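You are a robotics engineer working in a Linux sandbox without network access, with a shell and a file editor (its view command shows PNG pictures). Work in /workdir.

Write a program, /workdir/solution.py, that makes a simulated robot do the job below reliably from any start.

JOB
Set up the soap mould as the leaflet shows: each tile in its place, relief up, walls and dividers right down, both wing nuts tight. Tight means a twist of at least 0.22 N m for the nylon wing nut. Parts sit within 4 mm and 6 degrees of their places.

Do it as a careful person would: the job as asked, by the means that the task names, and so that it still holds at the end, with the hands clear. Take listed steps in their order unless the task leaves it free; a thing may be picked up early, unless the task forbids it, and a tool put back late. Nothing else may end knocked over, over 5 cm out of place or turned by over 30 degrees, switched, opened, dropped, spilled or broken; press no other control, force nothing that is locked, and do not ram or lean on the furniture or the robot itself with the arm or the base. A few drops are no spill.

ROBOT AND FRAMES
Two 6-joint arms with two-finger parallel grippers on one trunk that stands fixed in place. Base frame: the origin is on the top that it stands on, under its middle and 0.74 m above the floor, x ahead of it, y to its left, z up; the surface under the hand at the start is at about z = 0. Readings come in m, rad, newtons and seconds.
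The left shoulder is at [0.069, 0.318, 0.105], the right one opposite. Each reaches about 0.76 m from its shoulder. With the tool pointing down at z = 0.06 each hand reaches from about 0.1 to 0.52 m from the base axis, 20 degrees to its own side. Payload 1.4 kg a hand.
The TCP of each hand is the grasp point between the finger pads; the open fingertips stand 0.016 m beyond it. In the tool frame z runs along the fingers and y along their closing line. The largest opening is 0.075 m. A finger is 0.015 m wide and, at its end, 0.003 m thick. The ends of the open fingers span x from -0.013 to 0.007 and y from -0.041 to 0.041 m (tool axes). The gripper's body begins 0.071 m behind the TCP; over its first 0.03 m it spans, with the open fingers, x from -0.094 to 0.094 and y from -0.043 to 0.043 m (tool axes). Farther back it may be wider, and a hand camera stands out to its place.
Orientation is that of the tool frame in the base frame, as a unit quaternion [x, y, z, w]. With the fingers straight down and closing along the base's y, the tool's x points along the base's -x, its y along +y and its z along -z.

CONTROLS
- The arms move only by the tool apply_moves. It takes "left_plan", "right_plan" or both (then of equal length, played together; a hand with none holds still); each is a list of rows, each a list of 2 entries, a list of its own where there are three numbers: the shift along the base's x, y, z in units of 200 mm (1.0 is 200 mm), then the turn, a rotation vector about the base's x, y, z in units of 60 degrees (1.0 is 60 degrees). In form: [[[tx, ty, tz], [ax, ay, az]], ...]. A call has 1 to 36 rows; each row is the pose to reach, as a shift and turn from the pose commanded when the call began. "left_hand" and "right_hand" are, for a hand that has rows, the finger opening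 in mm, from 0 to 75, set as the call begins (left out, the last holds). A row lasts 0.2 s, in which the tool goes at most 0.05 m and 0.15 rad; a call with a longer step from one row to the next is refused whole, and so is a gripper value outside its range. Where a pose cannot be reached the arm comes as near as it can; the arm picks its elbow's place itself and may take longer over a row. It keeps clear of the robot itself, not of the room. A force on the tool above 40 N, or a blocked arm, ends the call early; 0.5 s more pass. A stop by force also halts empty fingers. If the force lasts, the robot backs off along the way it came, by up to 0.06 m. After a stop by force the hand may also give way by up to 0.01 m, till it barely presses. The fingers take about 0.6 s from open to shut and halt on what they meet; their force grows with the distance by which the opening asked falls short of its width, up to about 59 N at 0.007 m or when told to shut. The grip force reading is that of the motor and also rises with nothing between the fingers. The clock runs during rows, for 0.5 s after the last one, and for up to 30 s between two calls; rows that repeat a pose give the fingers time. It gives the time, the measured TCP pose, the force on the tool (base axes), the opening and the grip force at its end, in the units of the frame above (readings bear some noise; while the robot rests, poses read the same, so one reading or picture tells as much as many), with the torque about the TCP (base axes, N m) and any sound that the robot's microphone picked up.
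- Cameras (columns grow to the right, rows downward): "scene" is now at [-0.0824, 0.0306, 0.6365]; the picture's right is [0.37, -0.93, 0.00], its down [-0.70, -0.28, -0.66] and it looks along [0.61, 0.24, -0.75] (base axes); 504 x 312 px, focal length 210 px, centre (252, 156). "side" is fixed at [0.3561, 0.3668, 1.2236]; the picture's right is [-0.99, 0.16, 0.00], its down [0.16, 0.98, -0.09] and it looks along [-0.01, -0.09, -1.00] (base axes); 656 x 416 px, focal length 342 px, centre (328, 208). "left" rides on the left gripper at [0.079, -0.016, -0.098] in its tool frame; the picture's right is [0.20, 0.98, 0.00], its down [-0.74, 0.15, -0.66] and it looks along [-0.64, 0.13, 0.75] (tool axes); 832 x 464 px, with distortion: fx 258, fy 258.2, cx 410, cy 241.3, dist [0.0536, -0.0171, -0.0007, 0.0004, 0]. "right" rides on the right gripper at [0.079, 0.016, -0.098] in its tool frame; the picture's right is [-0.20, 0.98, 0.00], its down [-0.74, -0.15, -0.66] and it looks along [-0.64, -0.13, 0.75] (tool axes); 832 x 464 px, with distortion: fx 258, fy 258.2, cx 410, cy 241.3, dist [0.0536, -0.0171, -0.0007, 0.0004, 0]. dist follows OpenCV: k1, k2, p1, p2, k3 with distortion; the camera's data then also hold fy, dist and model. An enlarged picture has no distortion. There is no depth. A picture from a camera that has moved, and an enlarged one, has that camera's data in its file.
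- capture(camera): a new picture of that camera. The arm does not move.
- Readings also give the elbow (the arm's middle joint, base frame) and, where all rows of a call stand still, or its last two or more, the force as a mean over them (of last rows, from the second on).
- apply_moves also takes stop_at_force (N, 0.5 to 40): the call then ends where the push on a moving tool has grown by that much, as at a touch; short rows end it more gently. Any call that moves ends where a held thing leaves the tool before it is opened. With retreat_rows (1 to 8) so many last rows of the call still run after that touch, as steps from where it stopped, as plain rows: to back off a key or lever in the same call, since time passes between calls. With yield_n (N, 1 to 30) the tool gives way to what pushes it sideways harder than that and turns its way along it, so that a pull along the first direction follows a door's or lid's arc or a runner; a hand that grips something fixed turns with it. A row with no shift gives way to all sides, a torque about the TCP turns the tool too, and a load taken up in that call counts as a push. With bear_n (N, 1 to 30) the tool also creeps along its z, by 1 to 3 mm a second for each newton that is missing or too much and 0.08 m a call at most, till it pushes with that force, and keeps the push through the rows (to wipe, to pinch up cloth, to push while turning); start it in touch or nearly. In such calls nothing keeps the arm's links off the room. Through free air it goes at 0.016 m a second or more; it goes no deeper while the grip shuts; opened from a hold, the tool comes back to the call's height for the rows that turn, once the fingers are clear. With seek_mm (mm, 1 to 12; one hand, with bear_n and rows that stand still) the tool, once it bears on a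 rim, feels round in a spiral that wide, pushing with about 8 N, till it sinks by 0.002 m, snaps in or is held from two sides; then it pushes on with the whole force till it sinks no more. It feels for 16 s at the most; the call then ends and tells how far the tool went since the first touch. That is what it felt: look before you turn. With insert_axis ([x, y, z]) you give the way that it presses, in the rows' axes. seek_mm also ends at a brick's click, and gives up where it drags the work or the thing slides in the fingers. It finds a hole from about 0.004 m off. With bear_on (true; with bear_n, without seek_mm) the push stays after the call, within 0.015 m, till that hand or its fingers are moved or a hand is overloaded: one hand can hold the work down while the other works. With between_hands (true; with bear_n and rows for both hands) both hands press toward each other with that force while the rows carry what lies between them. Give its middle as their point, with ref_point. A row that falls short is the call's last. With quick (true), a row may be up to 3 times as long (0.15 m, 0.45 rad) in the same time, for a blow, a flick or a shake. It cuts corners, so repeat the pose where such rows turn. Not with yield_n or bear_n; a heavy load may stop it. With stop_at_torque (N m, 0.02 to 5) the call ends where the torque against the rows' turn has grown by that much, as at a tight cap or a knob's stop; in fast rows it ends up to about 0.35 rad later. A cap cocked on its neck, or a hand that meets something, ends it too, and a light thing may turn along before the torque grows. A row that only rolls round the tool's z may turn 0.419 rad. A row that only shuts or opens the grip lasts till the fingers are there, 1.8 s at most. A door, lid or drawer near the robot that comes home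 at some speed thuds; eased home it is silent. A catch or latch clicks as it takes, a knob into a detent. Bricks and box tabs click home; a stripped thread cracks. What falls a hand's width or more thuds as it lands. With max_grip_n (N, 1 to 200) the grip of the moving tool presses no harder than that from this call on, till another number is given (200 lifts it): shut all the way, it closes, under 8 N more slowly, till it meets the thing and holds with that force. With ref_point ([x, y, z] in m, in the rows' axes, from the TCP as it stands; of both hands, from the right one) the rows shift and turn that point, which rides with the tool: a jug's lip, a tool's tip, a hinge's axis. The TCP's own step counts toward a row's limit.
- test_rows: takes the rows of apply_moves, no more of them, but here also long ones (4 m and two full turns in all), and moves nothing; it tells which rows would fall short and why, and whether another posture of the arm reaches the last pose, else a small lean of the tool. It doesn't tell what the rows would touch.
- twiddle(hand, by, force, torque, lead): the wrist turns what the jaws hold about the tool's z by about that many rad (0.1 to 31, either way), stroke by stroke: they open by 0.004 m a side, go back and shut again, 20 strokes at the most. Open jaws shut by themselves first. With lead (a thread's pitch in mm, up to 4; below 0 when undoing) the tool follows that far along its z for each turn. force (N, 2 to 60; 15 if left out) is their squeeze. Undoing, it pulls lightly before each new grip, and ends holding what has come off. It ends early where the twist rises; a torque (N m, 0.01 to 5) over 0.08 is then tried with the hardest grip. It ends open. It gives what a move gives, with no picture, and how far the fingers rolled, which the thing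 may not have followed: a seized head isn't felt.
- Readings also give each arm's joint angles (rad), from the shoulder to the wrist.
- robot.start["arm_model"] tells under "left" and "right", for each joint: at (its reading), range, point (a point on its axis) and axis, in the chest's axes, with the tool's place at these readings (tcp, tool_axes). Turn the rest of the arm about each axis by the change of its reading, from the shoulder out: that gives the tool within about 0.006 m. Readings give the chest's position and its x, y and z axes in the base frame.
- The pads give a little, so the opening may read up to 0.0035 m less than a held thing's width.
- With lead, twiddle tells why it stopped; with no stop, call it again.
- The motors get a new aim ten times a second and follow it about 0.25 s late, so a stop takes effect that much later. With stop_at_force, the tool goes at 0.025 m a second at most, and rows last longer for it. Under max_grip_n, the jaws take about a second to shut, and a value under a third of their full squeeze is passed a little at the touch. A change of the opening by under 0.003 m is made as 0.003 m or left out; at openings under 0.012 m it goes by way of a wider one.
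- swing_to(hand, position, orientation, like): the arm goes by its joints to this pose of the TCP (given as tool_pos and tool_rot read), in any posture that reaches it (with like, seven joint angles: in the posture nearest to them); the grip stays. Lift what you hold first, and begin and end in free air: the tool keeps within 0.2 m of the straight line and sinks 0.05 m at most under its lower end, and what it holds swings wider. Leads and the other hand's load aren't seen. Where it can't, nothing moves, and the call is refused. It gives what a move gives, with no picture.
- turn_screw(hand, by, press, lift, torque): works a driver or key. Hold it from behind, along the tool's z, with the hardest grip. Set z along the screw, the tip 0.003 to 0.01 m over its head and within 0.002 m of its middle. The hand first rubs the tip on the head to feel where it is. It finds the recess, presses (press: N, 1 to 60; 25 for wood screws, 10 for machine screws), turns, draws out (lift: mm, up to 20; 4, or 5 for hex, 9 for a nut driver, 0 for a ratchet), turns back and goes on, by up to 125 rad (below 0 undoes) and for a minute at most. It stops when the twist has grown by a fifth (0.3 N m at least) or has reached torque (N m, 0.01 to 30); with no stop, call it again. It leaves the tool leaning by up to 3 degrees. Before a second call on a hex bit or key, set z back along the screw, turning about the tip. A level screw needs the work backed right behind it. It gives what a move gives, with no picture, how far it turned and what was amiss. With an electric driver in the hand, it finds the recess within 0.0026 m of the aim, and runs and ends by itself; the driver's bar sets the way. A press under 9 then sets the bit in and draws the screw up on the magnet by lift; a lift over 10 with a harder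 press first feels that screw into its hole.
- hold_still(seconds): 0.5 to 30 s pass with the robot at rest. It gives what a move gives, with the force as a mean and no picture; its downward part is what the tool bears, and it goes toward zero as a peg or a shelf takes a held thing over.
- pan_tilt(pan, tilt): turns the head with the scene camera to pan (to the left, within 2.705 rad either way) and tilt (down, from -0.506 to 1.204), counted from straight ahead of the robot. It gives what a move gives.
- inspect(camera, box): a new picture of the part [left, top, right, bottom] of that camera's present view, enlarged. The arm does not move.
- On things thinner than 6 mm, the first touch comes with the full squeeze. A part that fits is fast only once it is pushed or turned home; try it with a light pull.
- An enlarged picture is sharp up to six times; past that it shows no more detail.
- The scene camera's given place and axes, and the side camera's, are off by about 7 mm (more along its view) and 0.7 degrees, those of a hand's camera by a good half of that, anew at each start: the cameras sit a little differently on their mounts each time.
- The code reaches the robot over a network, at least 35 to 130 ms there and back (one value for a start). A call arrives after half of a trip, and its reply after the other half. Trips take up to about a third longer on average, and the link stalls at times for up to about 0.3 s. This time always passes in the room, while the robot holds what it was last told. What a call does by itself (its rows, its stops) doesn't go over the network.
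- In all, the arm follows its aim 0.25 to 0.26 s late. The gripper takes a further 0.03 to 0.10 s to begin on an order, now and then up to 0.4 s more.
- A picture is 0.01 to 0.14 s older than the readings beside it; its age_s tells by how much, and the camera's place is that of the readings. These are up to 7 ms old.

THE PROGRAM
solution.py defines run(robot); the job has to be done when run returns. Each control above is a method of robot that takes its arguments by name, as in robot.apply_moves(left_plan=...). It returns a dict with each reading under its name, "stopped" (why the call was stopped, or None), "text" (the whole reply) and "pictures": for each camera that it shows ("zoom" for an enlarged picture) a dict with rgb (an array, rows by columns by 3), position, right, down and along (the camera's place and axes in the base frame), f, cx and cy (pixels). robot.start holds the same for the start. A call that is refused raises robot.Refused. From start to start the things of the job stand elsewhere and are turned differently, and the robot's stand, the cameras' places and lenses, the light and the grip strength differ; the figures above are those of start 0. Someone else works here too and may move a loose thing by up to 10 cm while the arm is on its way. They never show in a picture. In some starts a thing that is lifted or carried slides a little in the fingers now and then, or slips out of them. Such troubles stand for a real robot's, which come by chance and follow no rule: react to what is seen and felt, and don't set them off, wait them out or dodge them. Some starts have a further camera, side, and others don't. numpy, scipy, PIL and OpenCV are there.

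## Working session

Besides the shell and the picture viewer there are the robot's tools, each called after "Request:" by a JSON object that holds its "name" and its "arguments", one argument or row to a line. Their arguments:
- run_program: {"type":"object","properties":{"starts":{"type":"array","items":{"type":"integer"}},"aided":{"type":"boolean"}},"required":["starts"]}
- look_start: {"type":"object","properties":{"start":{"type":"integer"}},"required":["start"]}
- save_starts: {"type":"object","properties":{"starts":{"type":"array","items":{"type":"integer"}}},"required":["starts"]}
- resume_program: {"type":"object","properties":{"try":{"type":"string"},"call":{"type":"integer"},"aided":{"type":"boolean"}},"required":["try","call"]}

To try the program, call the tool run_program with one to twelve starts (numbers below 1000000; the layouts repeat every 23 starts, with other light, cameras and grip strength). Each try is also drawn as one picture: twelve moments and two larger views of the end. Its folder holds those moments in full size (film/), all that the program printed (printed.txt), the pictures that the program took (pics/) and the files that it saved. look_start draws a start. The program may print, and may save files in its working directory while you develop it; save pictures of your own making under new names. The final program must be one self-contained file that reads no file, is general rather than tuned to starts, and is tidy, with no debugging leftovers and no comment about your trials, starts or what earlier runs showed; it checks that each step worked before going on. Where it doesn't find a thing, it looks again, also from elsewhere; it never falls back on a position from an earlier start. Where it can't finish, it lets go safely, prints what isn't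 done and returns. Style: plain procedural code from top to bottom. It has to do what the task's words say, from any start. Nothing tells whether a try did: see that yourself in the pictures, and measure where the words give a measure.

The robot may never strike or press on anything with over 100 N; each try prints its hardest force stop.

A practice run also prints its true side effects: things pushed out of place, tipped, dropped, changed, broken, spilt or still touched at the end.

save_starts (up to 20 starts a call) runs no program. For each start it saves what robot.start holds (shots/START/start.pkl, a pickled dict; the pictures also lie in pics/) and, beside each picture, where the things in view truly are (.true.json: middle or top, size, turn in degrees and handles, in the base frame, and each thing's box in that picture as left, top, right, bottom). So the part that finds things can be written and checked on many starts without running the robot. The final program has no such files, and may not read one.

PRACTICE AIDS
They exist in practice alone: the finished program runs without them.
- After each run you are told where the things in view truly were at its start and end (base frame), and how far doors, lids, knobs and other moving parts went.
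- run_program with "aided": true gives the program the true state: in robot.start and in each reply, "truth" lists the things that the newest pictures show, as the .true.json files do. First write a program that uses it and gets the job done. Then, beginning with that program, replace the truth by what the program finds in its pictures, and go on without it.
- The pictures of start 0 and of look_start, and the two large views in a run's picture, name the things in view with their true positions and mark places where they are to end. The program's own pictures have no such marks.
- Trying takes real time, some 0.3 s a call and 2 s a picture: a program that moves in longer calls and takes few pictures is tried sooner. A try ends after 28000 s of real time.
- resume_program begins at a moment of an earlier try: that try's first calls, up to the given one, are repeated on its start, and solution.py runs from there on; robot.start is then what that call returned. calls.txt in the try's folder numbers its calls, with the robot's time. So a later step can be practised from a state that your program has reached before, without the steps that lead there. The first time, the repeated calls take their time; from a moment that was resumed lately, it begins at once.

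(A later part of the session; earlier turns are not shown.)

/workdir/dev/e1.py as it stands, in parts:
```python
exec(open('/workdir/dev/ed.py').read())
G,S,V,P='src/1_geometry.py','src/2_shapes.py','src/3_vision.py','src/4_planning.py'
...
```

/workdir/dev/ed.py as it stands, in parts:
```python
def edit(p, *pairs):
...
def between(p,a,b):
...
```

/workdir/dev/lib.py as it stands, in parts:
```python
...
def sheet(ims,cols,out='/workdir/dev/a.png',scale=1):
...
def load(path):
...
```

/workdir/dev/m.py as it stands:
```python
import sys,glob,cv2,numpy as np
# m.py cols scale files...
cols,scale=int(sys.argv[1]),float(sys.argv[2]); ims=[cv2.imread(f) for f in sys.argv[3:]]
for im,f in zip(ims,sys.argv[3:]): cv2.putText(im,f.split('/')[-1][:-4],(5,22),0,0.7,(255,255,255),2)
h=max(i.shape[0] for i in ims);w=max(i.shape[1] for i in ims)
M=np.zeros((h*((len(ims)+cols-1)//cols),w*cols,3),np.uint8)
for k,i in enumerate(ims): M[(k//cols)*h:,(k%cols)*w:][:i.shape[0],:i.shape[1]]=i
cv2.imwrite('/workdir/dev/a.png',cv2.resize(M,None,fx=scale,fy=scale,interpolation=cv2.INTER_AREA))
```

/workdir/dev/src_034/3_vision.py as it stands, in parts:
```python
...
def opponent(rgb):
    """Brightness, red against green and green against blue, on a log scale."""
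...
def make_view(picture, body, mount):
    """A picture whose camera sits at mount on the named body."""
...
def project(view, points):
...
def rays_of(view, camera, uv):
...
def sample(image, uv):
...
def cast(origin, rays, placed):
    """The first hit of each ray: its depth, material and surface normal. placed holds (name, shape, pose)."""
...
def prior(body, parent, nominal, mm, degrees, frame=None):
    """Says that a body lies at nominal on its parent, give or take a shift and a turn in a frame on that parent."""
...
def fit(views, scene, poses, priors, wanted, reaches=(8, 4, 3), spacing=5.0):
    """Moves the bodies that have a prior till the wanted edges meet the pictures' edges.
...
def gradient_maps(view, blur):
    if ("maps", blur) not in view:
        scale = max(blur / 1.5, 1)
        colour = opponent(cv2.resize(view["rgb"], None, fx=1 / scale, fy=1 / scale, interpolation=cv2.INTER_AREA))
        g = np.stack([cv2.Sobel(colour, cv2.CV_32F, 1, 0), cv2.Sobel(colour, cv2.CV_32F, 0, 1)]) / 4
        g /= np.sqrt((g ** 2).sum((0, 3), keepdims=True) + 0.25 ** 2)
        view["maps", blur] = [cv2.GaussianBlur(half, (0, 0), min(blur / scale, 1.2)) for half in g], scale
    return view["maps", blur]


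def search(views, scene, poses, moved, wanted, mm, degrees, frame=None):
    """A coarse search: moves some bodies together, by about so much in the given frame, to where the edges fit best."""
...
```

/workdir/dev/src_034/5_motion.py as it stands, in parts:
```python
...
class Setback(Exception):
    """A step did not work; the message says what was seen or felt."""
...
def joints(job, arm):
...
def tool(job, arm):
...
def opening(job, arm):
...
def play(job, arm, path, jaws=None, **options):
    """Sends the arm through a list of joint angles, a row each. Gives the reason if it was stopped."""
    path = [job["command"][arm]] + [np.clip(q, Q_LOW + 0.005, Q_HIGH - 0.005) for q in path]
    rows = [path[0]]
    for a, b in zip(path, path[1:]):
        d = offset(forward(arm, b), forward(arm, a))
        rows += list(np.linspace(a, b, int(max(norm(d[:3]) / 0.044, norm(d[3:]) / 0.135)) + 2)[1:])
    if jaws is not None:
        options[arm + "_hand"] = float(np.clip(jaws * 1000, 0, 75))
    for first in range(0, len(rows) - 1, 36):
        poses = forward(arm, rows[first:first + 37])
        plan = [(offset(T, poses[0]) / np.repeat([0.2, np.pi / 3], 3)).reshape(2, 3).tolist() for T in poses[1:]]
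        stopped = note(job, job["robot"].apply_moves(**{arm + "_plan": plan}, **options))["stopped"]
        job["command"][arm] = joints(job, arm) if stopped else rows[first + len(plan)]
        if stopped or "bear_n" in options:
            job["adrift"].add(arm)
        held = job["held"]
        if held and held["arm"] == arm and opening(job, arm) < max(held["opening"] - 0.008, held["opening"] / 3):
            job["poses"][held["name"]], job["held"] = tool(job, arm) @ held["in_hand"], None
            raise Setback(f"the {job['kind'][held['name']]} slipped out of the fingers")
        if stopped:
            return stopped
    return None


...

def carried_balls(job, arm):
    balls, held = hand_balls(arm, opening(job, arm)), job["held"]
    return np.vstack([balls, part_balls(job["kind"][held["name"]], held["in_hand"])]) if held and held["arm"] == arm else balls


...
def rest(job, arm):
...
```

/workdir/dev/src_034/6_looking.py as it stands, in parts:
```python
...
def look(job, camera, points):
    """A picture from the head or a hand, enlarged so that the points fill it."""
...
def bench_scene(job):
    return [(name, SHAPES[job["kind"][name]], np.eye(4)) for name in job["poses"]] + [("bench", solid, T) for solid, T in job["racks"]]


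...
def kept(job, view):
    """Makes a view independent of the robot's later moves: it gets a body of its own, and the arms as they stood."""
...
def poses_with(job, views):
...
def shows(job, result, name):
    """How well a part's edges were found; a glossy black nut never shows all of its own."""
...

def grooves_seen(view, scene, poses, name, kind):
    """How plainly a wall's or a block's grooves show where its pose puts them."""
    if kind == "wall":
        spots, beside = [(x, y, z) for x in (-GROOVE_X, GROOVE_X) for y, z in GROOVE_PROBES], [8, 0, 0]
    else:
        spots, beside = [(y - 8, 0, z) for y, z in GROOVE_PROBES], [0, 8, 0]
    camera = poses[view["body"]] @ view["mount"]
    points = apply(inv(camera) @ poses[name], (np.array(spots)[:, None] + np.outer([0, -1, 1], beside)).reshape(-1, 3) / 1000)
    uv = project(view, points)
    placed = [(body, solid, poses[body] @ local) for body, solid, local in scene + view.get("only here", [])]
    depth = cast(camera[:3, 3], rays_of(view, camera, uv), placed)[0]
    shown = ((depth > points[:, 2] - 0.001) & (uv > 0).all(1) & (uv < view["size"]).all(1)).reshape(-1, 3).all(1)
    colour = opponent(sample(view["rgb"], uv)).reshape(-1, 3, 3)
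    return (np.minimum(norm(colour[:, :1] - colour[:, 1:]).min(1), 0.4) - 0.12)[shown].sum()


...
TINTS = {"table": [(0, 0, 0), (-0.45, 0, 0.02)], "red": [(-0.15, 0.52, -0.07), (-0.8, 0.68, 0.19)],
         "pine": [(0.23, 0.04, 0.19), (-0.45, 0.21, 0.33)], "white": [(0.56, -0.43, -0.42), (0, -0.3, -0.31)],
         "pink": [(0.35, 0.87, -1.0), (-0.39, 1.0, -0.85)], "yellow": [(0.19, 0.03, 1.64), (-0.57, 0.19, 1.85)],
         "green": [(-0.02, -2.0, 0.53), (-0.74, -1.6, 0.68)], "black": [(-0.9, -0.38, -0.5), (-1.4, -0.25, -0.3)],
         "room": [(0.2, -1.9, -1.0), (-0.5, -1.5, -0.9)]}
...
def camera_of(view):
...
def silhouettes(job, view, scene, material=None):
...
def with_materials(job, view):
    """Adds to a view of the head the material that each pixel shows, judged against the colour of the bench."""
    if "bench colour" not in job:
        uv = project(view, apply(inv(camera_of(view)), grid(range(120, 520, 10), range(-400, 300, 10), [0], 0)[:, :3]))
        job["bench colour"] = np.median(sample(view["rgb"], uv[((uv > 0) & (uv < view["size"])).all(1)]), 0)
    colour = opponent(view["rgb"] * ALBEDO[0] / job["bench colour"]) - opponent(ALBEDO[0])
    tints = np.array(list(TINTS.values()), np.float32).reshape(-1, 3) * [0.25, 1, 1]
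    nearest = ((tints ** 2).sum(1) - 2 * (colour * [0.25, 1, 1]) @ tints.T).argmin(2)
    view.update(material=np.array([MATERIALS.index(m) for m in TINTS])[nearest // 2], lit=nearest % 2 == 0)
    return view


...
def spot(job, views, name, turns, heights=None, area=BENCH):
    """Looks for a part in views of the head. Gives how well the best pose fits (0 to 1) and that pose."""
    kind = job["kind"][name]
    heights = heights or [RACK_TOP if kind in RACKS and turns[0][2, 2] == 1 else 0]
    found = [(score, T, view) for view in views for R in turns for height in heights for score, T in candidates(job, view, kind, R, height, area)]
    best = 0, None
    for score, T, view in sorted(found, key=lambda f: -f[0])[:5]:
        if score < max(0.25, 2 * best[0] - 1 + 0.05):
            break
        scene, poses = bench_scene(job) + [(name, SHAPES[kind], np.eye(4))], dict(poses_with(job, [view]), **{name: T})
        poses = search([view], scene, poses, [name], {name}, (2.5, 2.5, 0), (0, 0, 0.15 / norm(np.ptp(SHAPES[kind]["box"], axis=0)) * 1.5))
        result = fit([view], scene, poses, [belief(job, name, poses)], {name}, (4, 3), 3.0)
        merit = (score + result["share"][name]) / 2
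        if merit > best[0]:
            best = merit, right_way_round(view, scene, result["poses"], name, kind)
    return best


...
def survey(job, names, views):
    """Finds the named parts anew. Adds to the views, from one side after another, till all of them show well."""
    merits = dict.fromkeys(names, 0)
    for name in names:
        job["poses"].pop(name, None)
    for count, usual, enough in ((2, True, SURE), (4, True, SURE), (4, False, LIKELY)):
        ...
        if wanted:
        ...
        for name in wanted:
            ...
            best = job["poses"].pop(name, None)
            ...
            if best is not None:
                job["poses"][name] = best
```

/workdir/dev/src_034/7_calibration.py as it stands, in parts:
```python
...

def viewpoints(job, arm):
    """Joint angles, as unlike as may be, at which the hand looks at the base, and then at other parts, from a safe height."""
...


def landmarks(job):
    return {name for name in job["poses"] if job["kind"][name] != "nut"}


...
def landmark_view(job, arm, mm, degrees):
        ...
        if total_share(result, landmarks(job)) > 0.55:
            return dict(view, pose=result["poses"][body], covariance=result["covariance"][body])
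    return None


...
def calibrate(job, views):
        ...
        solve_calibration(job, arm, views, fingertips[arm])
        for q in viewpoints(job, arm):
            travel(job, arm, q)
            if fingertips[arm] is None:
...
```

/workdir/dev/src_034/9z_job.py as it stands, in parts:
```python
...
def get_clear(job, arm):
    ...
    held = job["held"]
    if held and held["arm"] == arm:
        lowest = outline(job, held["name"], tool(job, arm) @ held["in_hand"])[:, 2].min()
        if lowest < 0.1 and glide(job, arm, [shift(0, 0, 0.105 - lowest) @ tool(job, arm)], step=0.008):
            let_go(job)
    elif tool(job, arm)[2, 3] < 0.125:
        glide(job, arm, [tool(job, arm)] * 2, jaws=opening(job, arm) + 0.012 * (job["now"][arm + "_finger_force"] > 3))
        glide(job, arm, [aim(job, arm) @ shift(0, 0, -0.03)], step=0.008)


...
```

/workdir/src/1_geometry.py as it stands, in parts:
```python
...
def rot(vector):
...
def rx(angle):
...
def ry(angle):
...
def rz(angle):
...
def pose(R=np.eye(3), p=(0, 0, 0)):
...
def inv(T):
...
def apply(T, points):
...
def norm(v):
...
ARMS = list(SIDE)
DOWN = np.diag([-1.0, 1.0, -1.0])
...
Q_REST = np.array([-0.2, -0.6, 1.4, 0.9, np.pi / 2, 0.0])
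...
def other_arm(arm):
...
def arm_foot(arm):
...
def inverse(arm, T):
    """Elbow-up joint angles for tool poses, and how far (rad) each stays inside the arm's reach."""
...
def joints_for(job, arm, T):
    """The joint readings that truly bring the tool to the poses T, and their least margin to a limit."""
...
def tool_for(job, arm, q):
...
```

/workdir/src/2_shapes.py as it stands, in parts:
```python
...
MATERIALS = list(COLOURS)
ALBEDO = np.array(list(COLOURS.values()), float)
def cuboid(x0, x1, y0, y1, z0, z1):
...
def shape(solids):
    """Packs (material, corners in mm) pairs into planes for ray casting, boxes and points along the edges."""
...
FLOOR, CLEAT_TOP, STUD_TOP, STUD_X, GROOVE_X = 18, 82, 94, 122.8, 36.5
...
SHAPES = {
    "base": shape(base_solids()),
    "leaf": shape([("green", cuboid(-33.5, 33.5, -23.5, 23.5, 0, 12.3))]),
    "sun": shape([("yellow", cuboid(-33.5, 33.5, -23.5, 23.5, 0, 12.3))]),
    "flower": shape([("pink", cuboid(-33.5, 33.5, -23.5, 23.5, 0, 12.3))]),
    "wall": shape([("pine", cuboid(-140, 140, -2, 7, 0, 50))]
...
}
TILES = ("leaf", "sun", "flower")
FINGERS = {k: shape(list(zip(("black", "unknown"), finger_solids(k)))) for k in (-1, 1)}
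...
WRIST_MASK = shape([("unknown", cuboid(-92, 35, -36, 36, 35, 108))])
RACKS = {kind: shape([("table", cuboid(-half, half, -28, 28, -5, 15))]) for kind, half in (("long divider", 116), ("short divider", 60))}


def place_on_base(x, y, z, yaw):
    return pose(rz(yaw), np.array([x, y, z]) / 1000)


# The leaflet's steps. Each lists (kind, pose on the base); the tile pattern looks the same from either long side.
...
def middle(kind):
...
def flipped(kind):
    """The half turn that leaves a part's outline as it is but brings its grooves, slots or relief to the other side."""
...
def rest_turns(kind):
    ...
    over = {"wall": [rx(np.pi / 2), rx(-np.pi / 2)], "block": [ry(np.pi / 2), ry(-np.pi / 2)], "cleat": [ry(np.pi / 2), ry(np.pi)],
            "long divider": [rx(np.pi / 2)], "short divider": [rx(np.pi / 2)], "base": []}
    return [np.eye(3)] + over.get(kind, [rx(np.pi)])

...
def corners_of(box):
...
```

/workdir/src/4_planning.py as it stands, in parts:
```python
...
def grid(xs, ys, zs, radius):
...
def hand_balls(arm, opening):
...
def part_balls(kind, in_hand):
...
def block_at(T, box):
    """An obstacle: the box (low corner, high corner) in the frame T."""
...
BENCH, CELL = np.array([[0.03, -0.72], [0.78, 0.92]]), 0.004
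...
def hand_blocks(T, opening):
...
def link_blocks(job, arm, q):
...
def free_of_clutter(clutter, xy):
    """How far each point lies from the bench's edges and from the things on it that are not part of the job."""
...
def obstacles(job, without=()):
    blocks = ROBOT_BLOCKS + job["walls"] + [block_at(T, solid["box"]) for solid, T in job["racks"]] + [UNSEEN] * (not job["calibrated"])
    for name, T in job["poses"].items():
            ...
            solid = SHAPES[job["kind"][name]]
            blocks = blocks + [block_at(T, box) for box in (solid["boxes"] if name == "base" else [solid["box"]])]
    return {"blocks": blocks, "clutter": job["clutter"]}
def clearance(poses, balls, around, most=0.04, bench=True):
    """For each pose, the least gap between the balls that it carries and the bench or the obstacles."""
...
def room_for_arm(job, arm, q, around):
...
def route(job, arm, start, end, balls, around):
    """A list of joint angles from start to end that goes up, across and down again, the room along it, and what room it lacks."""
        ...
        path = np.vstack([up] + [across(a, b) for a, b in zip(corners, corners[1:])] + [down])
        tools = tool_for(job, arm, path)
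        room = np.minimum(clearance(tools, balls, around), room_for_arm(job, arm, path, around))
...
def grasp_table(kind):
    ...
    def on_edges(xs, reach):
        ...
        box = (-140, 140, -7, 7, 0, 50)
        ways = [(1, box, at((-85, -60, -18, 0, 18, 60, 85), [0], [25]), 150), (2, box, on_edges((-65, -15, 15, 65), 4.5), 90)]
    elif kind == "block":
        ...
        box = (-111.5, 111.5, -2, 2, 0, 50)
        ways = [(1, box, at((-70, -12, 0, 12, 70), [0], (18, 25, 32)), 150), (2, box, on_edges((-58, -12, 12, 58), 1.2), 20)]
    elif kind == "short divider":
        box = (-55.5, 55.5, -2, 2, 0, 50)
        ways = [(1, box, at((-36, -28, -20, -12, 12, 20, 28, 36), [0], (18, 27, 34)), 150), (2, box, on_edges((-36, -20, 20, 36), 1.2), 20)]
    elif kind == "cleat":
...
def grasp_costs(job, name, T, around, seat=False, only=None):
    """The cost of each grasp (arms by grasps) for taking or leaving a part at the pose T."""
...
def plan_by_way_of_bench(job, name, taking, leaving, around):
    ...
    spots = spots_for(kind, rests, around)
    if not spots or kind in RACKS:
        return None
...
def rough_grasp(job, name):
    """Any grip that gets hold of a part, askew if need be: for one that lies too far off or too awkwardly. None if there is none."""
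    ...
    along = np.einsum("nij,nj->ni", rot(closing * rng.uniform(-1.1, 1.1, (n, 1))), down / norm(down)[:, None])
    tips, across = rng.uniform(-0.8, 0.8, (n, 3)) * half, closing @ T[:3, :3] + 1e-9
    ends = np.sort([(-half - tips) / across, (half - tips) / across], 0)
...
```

```bash
cd /workdir; cat > dev/p2.py <<'E'
import sys; sys.argv=sys.argv[:1]
exec(open('/workdir/dev/p1.py').read())
job=load('runs/034_start52/state_0294.pkl')
n='wall 2'; print(job['poses'][n]*[1,1,1,1000]); print([(T[:3,3]*1e3) for s,T in job['racks']])
around=obstacles(job,[n]); t=grasp_costs(job,n,job['poses'][n],around); print(np.isfinite(t).sum(1))
t=grasp_costs(job,n,job['poses'][n],dict(around,blocks=[])); print(np.isfinite(t).sum(1))
print(rough_grasp(job,n))
E
python dev/p2.py
```

```text
[[   1.    -0.    -0.   329. ]
 [   0.    -0.     1.   239.2]
 [  -0.    -1.    -0.     7. ]
 [   0.     0.     0.  1000. ]]
[array([331.1, 312.4,   3.8]), array([401. , 358.9,   4.9]), array([258.7, 349.3,   4.8])]
[0 0]
[27  0]
None
```

```bash
cd /workdir; ls runs/034_start52/pics | tail -12 | tr '\n' ' '; cp runs/034_start52/film/11*.png dev/a.png; python -c "
import cv2
a=cv2.imread('/workdir/runs/034_start52/fit_0220_sight.jpg');b=cv2.imread('/workdir/dev/a.png');print(a.shape,b.shape)
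import numpy as np
b=cv2.resize(b,None,fx=a.shape[0]/b.shape[0],fy=a.shape[0]/b.shape[0]);cv2.imwrite('/workdir/dev/a.png',np.hstack([a,b]))"
```

```text
372_zoom.json 372_zoom.png 373_zoom.json 373_zoom.png 378_zoom.json 378_zoom.png 379_zoom.json 379_zoom.png 380_zoom.json 380_zoom.png 381_zoom.json 381_zoom.png (461, 832, 3) (400, 640, 3)
```

View /workdir/dev/a.png

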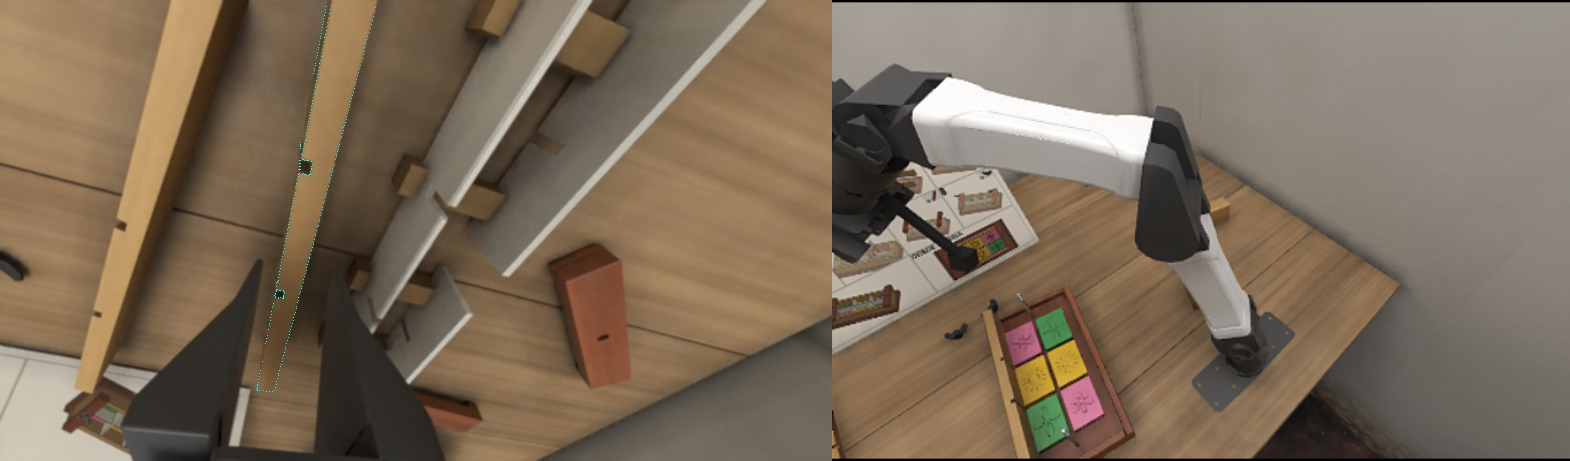

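```bash
cd /workdir; grep -n 'sight.*divider' runs/034_start5[456]/trace.txt | cut -c1-120; python dev/m.py 2 0.9 runs/034_start54/fit_0363_sight.jpg runs/034_start54/fit_040[01]_sight.jpg runs/034_start54/fit_042[89]_sight.jpg runs/034_start54/fit_046[78]_sight.jpg 2>&1 | tail -1; ls runs/034_start54 | grep sight | tr '\n' ' '
```

```text
runs/034_start54/trace.txt:221:364 fit sight x1 left 0.85/148 [0. 0. 0.7 0. 0. 0. ] | long divider 1 0.91/148 [0.6 -0.3 
runs/034_start54/trace.txt:241:400 fit sight x1 left 0.89/149 [0. 0.2 -0.8 0.1 0. 0. ] | short divider 2 0.95/149 [-0.9 
runs/034_start54/trace.txt:264:428 fit sight x1 left 0.88/153 [0. 0.1 -0.1 0. 0. 0. ] | short divider 1 0.94/153 [-0.6 -
runs/034_start55/trace.txt:217:359 fit sight x1 left 0.68/148 [0. 0. 0.4 0. 0. 0. ] | long divider 1 0.73/148 [1.2 1.1 -
runs/034_start55/trace.txt:237:397 fit sight x1 left 0.88/161 [0. 0.1 -0.6 0. 0. 0. ] | short divider 1 0.94/161 [-0.2 -
runs/034_start55/trace.txt:260:426 fit sight x1 left 0.88/160 [0. 0. -1. 0. 0. 0.] | short divider 2 0.94/160 [-0.7 -0.7
runs/034_start56/trace.txt:245:449 fit sight x1 left 0.75/149 [0. 0. 0.5 0. 0. 0. ] | long divider 1 0.80/149 [0.4 0.1 -
runs/034_start56/trace.txt:265:486 fit sight x1 left 0.88/153 [0. 0. -1. 0. 0. 0.] | short divider 1 0.94/153 [-0.6 -1. 
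runs/034_start56/trace.txt:288:519 fit sight x1 left 0.86/137 [0. 0. -0.8 0. 0. 0. ] | short divider 2 0.92/137 [-1. -0.
AttributeError: 'NoneType' object has no attribute 'shape'
fit_0076_sight.jpg fit_0097_sight.jpg fit_0112_sight.jpg fit_0134_sight.jpg fit_0154_sight.jpg fit_0179_sight.jpg fit_0197_sight.jpg fit_0219_sight.jpg fit_0252_sight.jpg fit_0291_sight.jpg fit_0314_sight.jpg fit_0328_sight.jpg fit_0364_sight.jpg fit_0400_sight.jpg fit_0428_sight.jpg fit_0468_sight.jpg fit_0483_sight.jpg fit_0507_sight.jpg fit_0535_sight.jpg fit_0550_sight.jpg 
```

```bash
cd /workdir; python dev/m.py 2 0.85 runs/034_start54/fit_0364_sight.jpg runs/034_start54/fit_0400_sight.jpg runs/034_start54/fit_0428_sight.jpg runs/034_start55/fit_0426_sight.jpg; ls runs/034_start54/pics | wc -l; ls runs/034_start54/pics | sed -n '1,6p;600,606p' | tr '\n' ' '; cat runs/034_start54/pics/724_zoom.json | head -c 700; sed -n '639,654p' runs/034_start54/calls.txt | tr '\n' ';'
```

```text
448
000_left.json 000_left.png 000_right.json 000_right.png 000_scene.json 000_scene.png {"position": [-0.0888, 0.0438, 0.6368], "right": [0.5235, -0.852, 0.0], "down": [-0.6403, -0.3934, -0.6598], "along": [0.5622, 0.3454, -0.7515], "f": 424.4, "cx": 0.0, "cy": 0.0, "age_s": 0.083}639 1271.2 s inspect;640 1273.1 s apply_moves;641 1280.8 s apply_moves;642 1281.8 s swing_to;643 1283.7 s pan_tilt;644 1284.0 s inspect;645 1284.3 s inspect;646 1284.6 s inspect;647 1285.0 s inspect;648 1287.1 s pan_tilt;649 1287.4 s inspect;650 1287.7 s inspect;651 1288.1 s inspect;652 1288.4 s inspect;653 1292.1 s pan_tilt;654 1292.4 s inspect;
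```

View /workdir/dev/a.png

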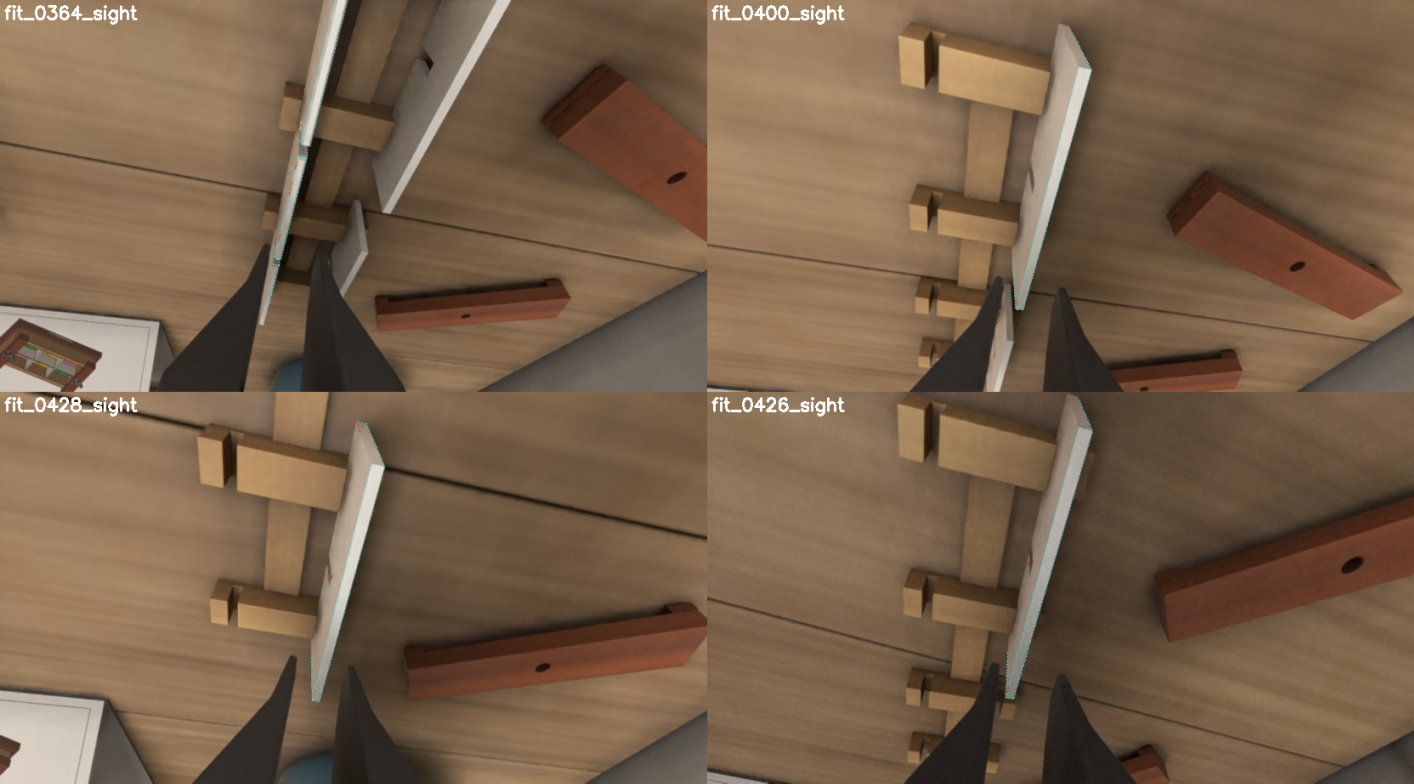

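```bash
cd /workdir; cat > dev/rack.py <<'E'
exec(open('/workdir/dev/lib.py').read())
R='/workdir/runs/034_start54/'
def match(f):
    a=cv2.imread(R+f); best=(1e9,None)
    for p in glob.glob(R+'pics/*zoom.png'):
        b=cv2.imread(p)
        if b.shape==a.shape: best=min(best,(np.abs(a[::8,::8].astype(int)-b[::8,::8]).mean(),p))
    return best
job=load(R+'state_0398.pkl'); print(match('fit_0400_sight.jpg'),match('fit_0428_sight.jpg'))
j0=load(R+'state_0361.pkl')
L=j0['poses']['long divider 1']
for n in ('short divider 1','short divider 2'): print(n,(inv(L)@j0['poses'][n])[:3,3]*1e3)
p=match('fit_0400_sight.jpg')[1]; pic=json.load(open(p[:-3]+'json')); pic['rgb']=np.array(Image.open(p).convert('RGB'))
view=make_view(pic,'cam',np.eye(4))
q=inverse('left',view['reported']@inv(job['nominal mount']['left']))[0]
job['joint_error']=dict(job['calibration'])
poses=dict(job['poses'],cam=tool_for(job,'left',q)@job['mount']['left'],bench=np.eye(4))
names={'short divider 1','short divider 2','cleat 1','cleat 2'}
r=fit([view],bench_scene(job),poses,[prior('cam',None,poses['cam'],2,.4)],names,(8,5,3)); print(r['share'])
C=inv(L)@r['poses']['cam']
ims=[]
for z in (0.0,0.010,0.015):
    xs,ys=np.meshgrid(np.arange(-150,150,.25),np.arange(-75,75,.25))
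    P=np.dstack([xs,ys,0*xs+z*1e3])/1e3
    im=sample(view['rgb'],project(view,apply(inv(C),P))).astype(np.uint8).copy()
    for x in range(-150,150,10): im[::4,int((x+150)*4)]=(0,0,255) if x%50==0 else (0,0,0)
    for y in range(-70,75,10): im[int((y+75)*4),::4]=(0,0,255) if y%50==0 else (0,0,0)
    ims.append(im)
print(C[:3,3]*1e3)
sheet(ims[1:],1)
E
python dev/rack.py
```

```text
(np.float64(1.2266799292661361), '/workdir/runs/034_start54/pics/441_zoom.png') (np.float64(1.2203801945181256), '/workdir/runs/034_start54/pics/470_zoom.png')
short divider 1 [71.51 48.12  0.22]
short divider 2 [-68.46  48.91  -0.65]
{'cleat 2': np.float64(0.37272727272727274), 'short divider 2': np.float64(0.8163265306122449), 'short divider 1': np.float64(0.65), 'cleat 1': np.float64(0.8037383177570093)}
[-158.87   26.26  179.77]
```

View /workdir/dev/a.png

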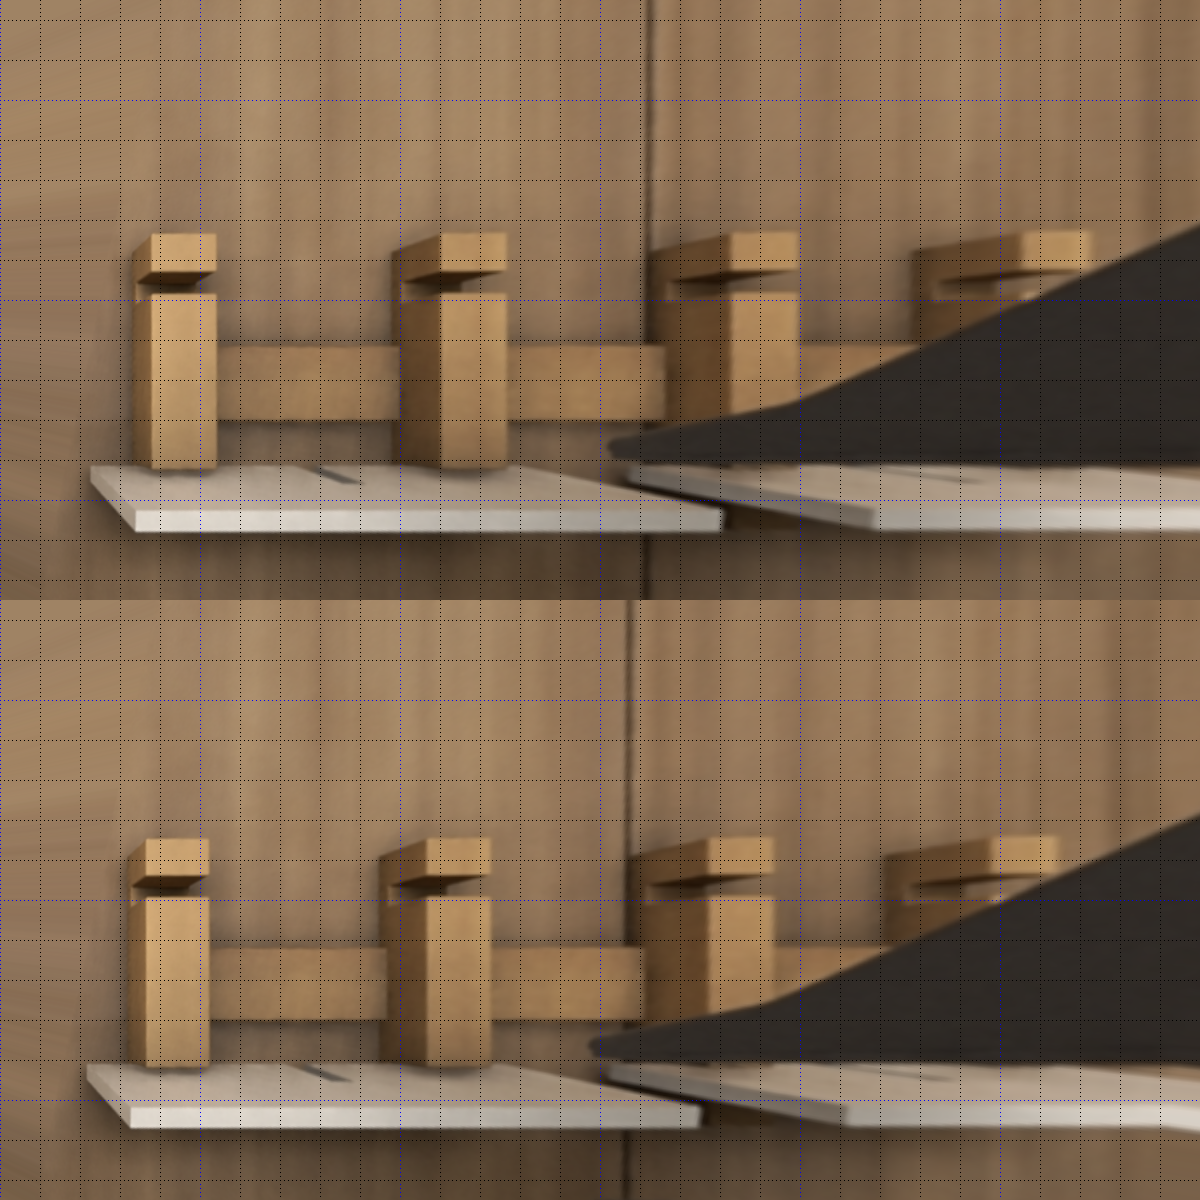

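```bash
cd /workdir; cat > dev/e2.py <<'E'
exec(open('/workdir/dev/ed.py').read())
G,S,V,P,M,L,C,H,N,J=['src/'+f for f in '1_geometry.py 2_shapes.py 3_vision.py 4_planning.py 5_motion.py 6_looking.py 7_calibration.py 8_handling.py 9_nuts.py 9z_job.py'.split()]
edit(S,('''    "leaf": shape(''','''    "rack": shape([("pine", cuboid(x - 8, x + 8, a, b, 0, top)) for x in (-105, -35, 35, 105)
                   for a, b, top in ((-36, -26.6, 20.5), (-21.4, 21.4, 20.5), (26.6, 36, 20.5), (-36, 36, 5))]
                  + [("pine", cuboid(-105, 105, -10, 10, 0, 5))]),
    "leaf": shape('''),
('''TILES = ("leaf", "sun", "flower")''','''TILES, DIVIDERS = ("leaf", "sun", "flower"), ("long divider", "short divider")'''),
(between(S,'RACKS = {','\n\n\ndef place_on_base')+'\n',''),
('''"base": []}''','''"base": [], "rack": []}'''))
edit(P,(''' + [block_at(T, solid["box"]) for solid, T in job["racks"]]''',''),
('''if name == "base" else [solid''','''if name in ("base", "rack") else [solid'''),
('kind in RACKS','kind in DIVIDERS'),('on_edges((-65, -15, 15, 65), 4.5)','on_edges((-128, -100, -70, -35, 0, 35, 70, 100, 128), 4.5)'),
('on_edges((-58, -12, 12, 58), 1.2)','on_edges((-100, -80, -58, -12, 12, 58, 80, 100), 1.2)'),
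('on_edges((-36, -20, 20, 36), 1.2)','on_edges((-46, -32, -18, 18, 32, 46), 1.2)'),
('rng.uniform(-0.8, 0.8, (n, 3)) * half','rng.uniform(-1, 1, (n, 3)) * np.maximum(0.8 * half, half - 0.006)'))

# motion
edit(M,('''        if held and held["arm"] == arm and opening(job, arm) < max(held["opening"] - 0.008, held["opening"] / 3):
            job["poses"][held["name"]], job["held"] = tool(job, arm) @ held["in_hand"], None
            raise Setback(f"the {job['kind'][held['name']]} slipped out of the fingers")
''','''        if held and held["arm"] == arm:
            job["poses"][held["name"]] = tool(job, arm) @ held["in_hand"]
            if opening(job, arm) < held["least opening"]:
                job["held"] = None
                job["doubted"].add(held["name"])
                raise Setback(f"the {job['kind'][held['name']]} slipped out of the fingers")
'''),
(between(M,'def carried_balls','    tools = tool_for(job, arm, path)'),'''def holds(job, arm):
    return job["held"] is not None and job["held"]["arm"] == arm


def travel(job, arm, q, jaws=None):
    """Takes the arm to the joint angles q, over and around what is on the bench. An idle other arm is put to rest first."""
    other, held = other_arm(arm), job["held"]
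    if not holds(job, other) and np.abs(q - Q_REST).max() > 0.01:
        rest(job, other)
    job["out"].add(arm)
    job["joint_error"][arm] = job["calibration"][arm]
    balls, around = hand_balls(arm, opening(job, arm)), obstacles(job, [held["name"]] if holds(job, arm) else [])
    if holds(job, arm):
        balls = np.vstack([balls, part_balls(job["kind"][held["name"]], held["in_hand"])])
    if other in job["out"]:
        around["blocks"] = around["blocks"] + hand_blocks(tool(job, other), opening(job, other)) + link_blocks(job, other, joints(job, other))
    path, room, lack = route(job, arm, job["command"][arm], q, balls, around)
'''))

# looking
edit(L,('''    return [(name, SHAPES[job["kind"][name]], np.eye(4)) for name in job["poses"]] + [("bench", solid, T) for solid, T in job["racks"]]''',
'''    return [(name, SHAPES[job["kind"][name]], np.eye(4)) for name in job["poses"]]'''),
('kind in RACKS and','kind in DIVIDERS and'),
('''    if "bench colour" not in job:
        uv = project(view, apply(inv(camera_of(view)), grid(range(120, 520, 10), range(-400, 300, 10), [0], 0)[:, :3]))
        job["bench colour"] = np.median(sample(view["rgb"], uv[((uv > 0) & (uv < view["size"])).all(1)]), 0)
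    colour = opponent(view["rgb"] * ALBEDO[0] / job["bench colour"]) - opponent(ALBEDO[0])
''','''    if view["source"] not in job["bench colour"]:
        xs, ys = range(120, 520, 10), range(-400, 300 if view["source"] == "head" else 500, 10)
        uv = project(view, apply(inv(camera_of(view)), grid(xs, ys, [0], 0)[:, :3]))
        hidden = sample(silhouettes(job, view, bench_scene(job)).astype(np.float32), uv) > 0
        job["bench colour"][view["source"]] = np.median(sample(view["rgb"], uv[((uv > 0) & (uv < view["size"])).all(1) & ~hidden]), 0)
    colour = opponent(view["rgb"] * ALBEDO[0] / job["bench colour"][view["source"]]) - opponent(ALBEDO[0])
'''),
('''Adds to a view of the head the material''','''Adds to a view the material'''),
('''    view.update(material=np.array([MATERIALS.index(m) for m in TINTS])[nearest // 2]''','''    view.update(material=np.uint8([MATERIALS.index(m) for m in TINTS])[nearest // 2]'''),
('''                job["poses"][name] = best
''','''                job["poses"][name] = best
    return merits
'''),
(between(L,'def grooves_seen','\n# ----'),'''def probe(view, scene, poses, name, spots):
    """The colours at rows of spots (mm) on a part, for the rows that are wholly in view."""
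    camera = poses[view["body"]] @ view["mount"]
    points = apply(inv(camera) @ poses[name], spots.reshape(-1, 3) / 1000)
    uv = project(view, points)
    placed = [(body, solid, poses[body] @ local) for body, solid, local in scene + view.get("only here", [])]
    depth = cast(camera[:3, 3], rays_of(view, camera, uv), placed)[0]
    shown = ((depth > points[:, 2] - 0.001) & (uv > 0).all(1) & (uv < view["size"]).all(1)).reshape(spots.shape[:2]).all(1)
    return opponent(sample(view["rgb"], uv)).reshape(spots.shape)[shown]


def marks_seen(view, scene, poses, name, kind):
    """How plainly a part's grooves or slots show where its pose puts them."""
    spots, beside = MARKS[kind]
    colour = probe(view, scene, poses, name, np.array(spots)[:, None] + np.outer([0, -1, 1], beside))
    return (np.minimum(norm(colour[:, :1] - colour[:, 1:]).min(1), 0.4) - 0.12).sum()


GROOVE_PROBES = [(y, z) for y in (-5.5, -3.8) for z in (0, 50)] * 2 + [(-7, z) for z in (12, 20, 30, 38)]
MARKS = {"wall": ([(x, y, z) for x in (-GROOVE_X, GROOVE_X) for y, z in GROOVE_PROBES], [8, 0, 0]),
         "block": ([(y - 8, 0, z) for y, z in GROOVE_PROBES], [0, 8, 0]),
         "long divider": ([(x, y, z) for x in (-GROOVE_X, GROOVE_X) for y in (-2, 2) for z in (30, 35, 40, 45)], [8, 0, 0]),
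         "short divider": ([(0, y, z) for y in (-2, 2) for z in (5, 10, 15, 20)], [8, 0, 0])}


def right_way_round(views, scene, poses, name, kind):
    """The part's pose, flipped if its grooves or slots are on the other side. A divider that stands is taken to be upright."""
    options = [poses[name], poses[name] @ flipped(kind)]
    if kind not in MARKS:
        return options[0]
    seen = [sum(marks_seen(view, scene, dict(poses, **{name: T}), name, kind) for view in views) for T in options]
    return options[np.argmax([marks + 0.8 * (kind in DIVIDERS and T[2, 2] > 0.9) for marks, T in zip(seen, options)])]

'''),
('right_way_round(view, scene, result["poses"]','right_way_round([view], scene, result["poses"]'))
edit(V,('''    if ("maps", blur) not in view:
''','''    if blur not in view.setdefault("maps", {}):
'''),('view["maps", blur] = [','view["maps"][blur] = ['),('return view["maps", blur]','return view["maps"][blur]'))
edit(C,(between(C,'def viewpoints','def landmarks'),'''def viewpoints(job, arm, centres, count, chosen=()):
    """Adds joint angles, as unlike as may be, at which the hand looks at one of the centres from a safe height."""
    rng, chosen, n = np.random.default_rng(job["setbacks"]), list(chosen), 800
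    centre = rng.choice(centres, n) + [0, 0, 0.02]
    bearing = np.arctan2(*(centre - arm_foot(arm)).T[1::-1])
    R = rz(bearing) @ ry(-rng.uniform(-0.2, 0.9, n)) @ rx(rng.uniform(-0.45, 0.45, n)) @ rz(rng.uniform(-1.2, 1.2, n)) @ DOWN
    tools = pose(R, centre - R[:, :, 2] * rng.uniform(0.14, 0.21, (n, 1)))
    q, margin = joints_for(job, arm, tools)
    room = np.minimum(clearance(tools, hand_balls(arm, 0.075), obstacles(job)), room_for_arm(job, arm, q, obstacles(job)))
    q = q[(margin > 0.1) & (tools[:, 2, 3] > 0.14) & (room > 0.035)]
    while len(q) and len(chosen) < count:
        gaps = norm((q[:, None] - chosen) * [3, 2, 2, 1, 1, 0.6]).min(1) if chosen else -norm(q - q.mean(0))
        chosen.append(q[gaps.argmax()])
    return chosen


'''),
('''        for q in viewpoints(job, arm):
''','''        centres = [job["poses"][name][:3, 3] for name in sorted(landmarks(job))]
        for q in viewpoints(job, arm, centres, 9, viewpoints(job, arm, [job["poses"]["base"][:3, 3]], 4)):
'''),
('''covariance=result["covariance"][body])
    return None''','''covariance=result["covariance"][body], maps={})
    return None'''))

open('/workdir/src/7z_fallen.py','w').write('''
# ---------------------------------------------------------------- finding a part that has fallen or been moved

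def face_points(kind):
    """Points spread over the faces of a part's bulk, and for each the outward normal times the area that it stands for."""
    low, high = SHAPES[kind]["boxes"][0] if kind == "cleat" else SHAPES[kind]["box"] * ([0.9, 0.6, 0.9] if kind == "nut" else 1)
    counts = np.clip(np.round((high - low) / np.cbrt(np.prod(high - low)) * 3.5), 1, 16).astype(int)
    points, areas = [], []
    for axis in range(3):
        for sign, side in ((-1, low), (1, high)):
            steps = [side[k:k + 1] if k == axis else low[k] + (np.arange(n) + 0.5) / n * (high - low)[k] for k, n in enumerate(counts)]
            points.append(np.stack(np.meshgrid(*steps), -1).reshape(-1, 3))
            areas += [sign * np.eye(3)[axis] * np.prod(np.delete((high - low) / counts, axis))] * len(points[-1])
    return np.vstack(points), np.array(areas)


def relief_map(job):
    """The height of the known things over the bench, in cells of 2 mm."""
    xy = np.stack(np.meshgrid(*[np.arange(low, high, 0.002) for low, high in BENCH.T], indexing="ij"), -1)
    placed = [(name, solid, job["poses"][name]) for name, solid, _ in bench_scene(job)]
    depth = cast(np.array([0, 0, 8.0]), np.c_[xy.reshape(-1, 2) / 8, -np.ones(xy.size // 2)], placed)[0]
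    return np.maximum(8 - depth, 0).reshape(xy.shape[:2]).astype(np.float32)


def evidence(job, view, kind):
    """For every second pixel: whether it speaks for (1) or against (-1) the part showing there, and the depth of the known things."""
    m, camera = SHAPES[kind]["material"][0], camera_of(view)
    poses, own = poses_with(job, [view]), view["material"][::2, ::2] == SHAPES[kind]["material"][0]
    rays = rays_of(view, camera, np.argwhere(np.ones_like(own))[:, ::-1] * 2.0)
    depth, material, _ = cast(camera[:3, 3], rays, [(name, solid, poses[name] @ local) for name, solid, local in bench_scene(job)])
    known = cv2.dilate((material == m).reshape(own.shape).astype(np.uint8), np.ones((3, 3))) > 0
    points = camera[:3, 3] + rays * np.minimum(depth, 2)[:, None] / np.where(material == 0, 1.1, 1)[:, None]
    on_bench = (free_of_clutter(job["clutter"], points[:, :2]) > 0).reshape(own.shape)
    value = np.where(own, 1.0 * (~known & on_bench), -1) * ~silhouettes(job, view, view["only here"])[::2, ::2]
    return np.dstack([cv2.GaussianBlur(value.astype(np.float32), (0, 0), 1), depth.reshape(own.shape)]).astype(np.float32)


def tumbled(job, views, kind, near=None):
    """Likely poses for a part that may lie anyhow, on the bench or on other things, judged by the materials in the views."""
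    rng, heights = np.random.default_rng(job["setbacks"]), relief_map(job)
    (points, areas), rim = face_points(kind), SHAPES[kind]["points"]
    points, feet = points - middle(kind), np.vstack([rim[::len(rim) // 150 + 1], points]) - middle(kind)
    maps, radius, seeds = [evidence(job, view, kind) for view in views], norm(feet).max(), []
    for view, values in zip(views, maps):
        camera = camera_of(view)
        rays = rays_of(view, camera, np.argwhere(values[..., 0] > 0.6)[:, ::-1] * 2.0)
        xy = camera[:2, 3] + rays[:, :2] * (rng.uniform(0, 0.07, (len(rays), 1)) - camera[2, 3]) / np.minimum(rays[:, 2:], -0.01)
        seeds.append(xy if near is None else xy[norm(xy - near[:2]) < radius + 0.06])
    if not sum(len(xy) for xy in seeds):
        return []

    def weigh(R, xy):
        turned_feet = feet @ R.transpose(0, 2, 1)
        gaps = turned_feet[..., 2] - sample(heights, (turned_feet[..., :2] + xy[:, None] - BENCH[0])[..., ::-1] / 0.002)
        centre = np.c_[xy, -gaps.min(1)]
        tipping = np.max([np.where(turned_feet @ way > -0.003, gaps, 1).min(1) for way in rz(np.arange(8) * np.pi / 4)[:, 0]], 0) + centre[:, 2]
        world, facing, score = points @ R.transpose(0, 2, 1) + centre[:, None], areas @ R.transpose(0, 2, 1), 0
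        for view, values in zip(views, maps):
            camera = camera_of(view)
            rays = world - camera[:3, 3]
            seen = rays @ camera[:3, :3]
            uv = project(view, seen)
            value, depth = np.moveaxis(sample(values, uv / 2), -1, 0)
            shown = ((uv > 0) & (uv < view["size"])).all(2) & (seen[..., 2] < depth + 0.003)
            score += (value * shown * np.maximum(-(facing * rays).sum(2), 0) / norm(rays)).sum(1)
        return score / len(views) / (norm(areas).sum() / 4) - 15 * tipping, centre

    n, faces = 6000, np.array([rx(k * np.pi / 2) for k in range(2)] + [ry(np.pi / 2)])
    R = rz(rng.uniform(0, 2 * np.pi, n)) @ rx(rng.normal(size=n) * rng.choice([0, 0.15, 0.5], n)) @ rz(rng.uniform(0, 2 * np.pi, n))
    R, xy = R @ rng.choice(faces, n), rng.choice(np.vstack(seeds), n) + rng.normal(size=(n, 2)) * 0.15 * radius
    score, centre = (np.concatenate(column) for column in zip(*[weigh(R[k:k + 1000], xy[k:k + 1000]) for k in range(0, n, 1000)]))
    for count, size in zip((60, 50, 40, 30, 24, 18, 12, 10, 8, 6, 5), np.geomspace(0.012, 0.0012, 11)):
        keep, extent = [], np.abs(R) @ np.ptp(SHAPES[kind]["box"], axis=0)
        for k in np.argsort(-score)[:1500]:
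            if len(keep) < count and (norm(centre[keep] - centre[k]) + norm(extent[keep] - extent[k])).min(initial=1) > 0.25 * radius:
                keep.append(k)
        steps = rng.normal(size=(len(keep), 1200 // count, 5)) * size * rng.choice([0, 0.5, 1.5], (len(keep), 1200 // count, 5))
        steps[:, 0] = 0
        turns = rot((steps[..., 2:] / np.maximum(norm(np.cross(feet[:, None], np.eye(3))).max(0), 0.02)).reshape(-1, 3))
        R, xy = np.repeat(R[keep], 1200 // count, 0) @ turns, (centre[keep, None, :2] + steps[..., :2]).reshape(-1, 2)
        score, centre = weigh(R, xy)
        best = score.reshape(len(keep), -1).argmax(1) + np.arange(len(keep)) * (1200 // count)
        R, score, centre = R[best], score[best], centre[best]
    return [pose(R[k], centre[k] - R[k] @ middle(kind)) for k in np.argsort(-score) if score[k] > 0.5 * score.max()]


def best_guess(job, views, name, guesses):
    """Fits each guess at a missing part's pose to the views. Gives how well the best one shows, and its pose."""
    kind, others = job["kind"][name], landmarks(job)
    scene, poses = bench_scene(job) + [(name, SHAPES[kind], np.eye(4))], poses_with(job, views)
    best, degrees = (0, None), np.degrees(0.003 / np.maximum(np.ptp(SHAPES[kind]["box"], axis=0)[[[1, 2], [0, 2], [0, 1]]].max(1) / 2, 0.02))
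    for T in guesses + [T @ flipped(kind) for T in guesses if kind in ("cleat", "nut")]:
        start = search(views, scene, dict(poses, **{name: T}), [name], {name}, 3, degrees, T @ pose(p=middle(kind)))
        start[name] = right_way_round(views, scene, start, name, kind)
        result = fit(views, scene, start, [prior(name, None, start[name], 5, 5)], {name}, (5, 3, 3), 3.0)
        merit = shows(job, result, name) * min(result["count"][name] / 60, 1) ** 0.3
        if merit > best[0]:
            best = merit, result["poses"][name]
    return best


def close_views(job, centre):
    """Pictures of a place from the nearer hand, taken from two sides and fitted to the known parts."""
    views = []
    for arm in sorted(ARMS, key=lambda arm: norm(centre - arm_foot(arm))):
        for q in [] if views or holds(job, arm) else viewpoints(job, arm, [centre], 3)[1:]:
            travel(job, arm, q, 0.075)
            view = kept(job, look(job, arm, centre + corners_of(np.array([[-0.12, -0.12, 0], [0.12, 0.12, 0.04]]))))
            result = fit([view], bench_scene(job), poses_with(job, [view]), [prior(view["body"], None, view["pose"], 1, 0.2)], landmarks(job), (5, 3))
            views.append(with_materials(job, dict(view, pose=result["poses"][view["body"]])))
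    return views


def track_down(job, name, views, guesses):
    """Looks for a part however it lies: first in the head's views, then from close by. Says whether it was found."""
    kind, last = job["kind"][name], job["last seen"].get(name, job["poses"]["base"])
    job["poses"].pop(name, None)
    merit, T = best_guess(job, views, name, guesses + tumbled(job, views, kind))
    rng = np.random.default_rng(job["setbacks"])
    for centre in [apply(T, middle(kind))] * (merit > 0.5) + [last[:3, 3] + rng.normal(size=3) * size for size in (0, 0.1)] if T is not None else [last[:3, 3]]:
        close = close_views(job, centre * [1, 1, 0])
        closer, U = best_guess(job, close, name, [T] * (T is not None) + guesses + tumbled(job, close, kind, centre)) if close else (0, None)
        if closer > 0.6:
            job["poses"][name] = U
            return True
    if merit > 0.7:
        job["poses"][name] = T
    return merit > 0.7
''')
E
python dev/e2.py
```

```text
(no output)
```

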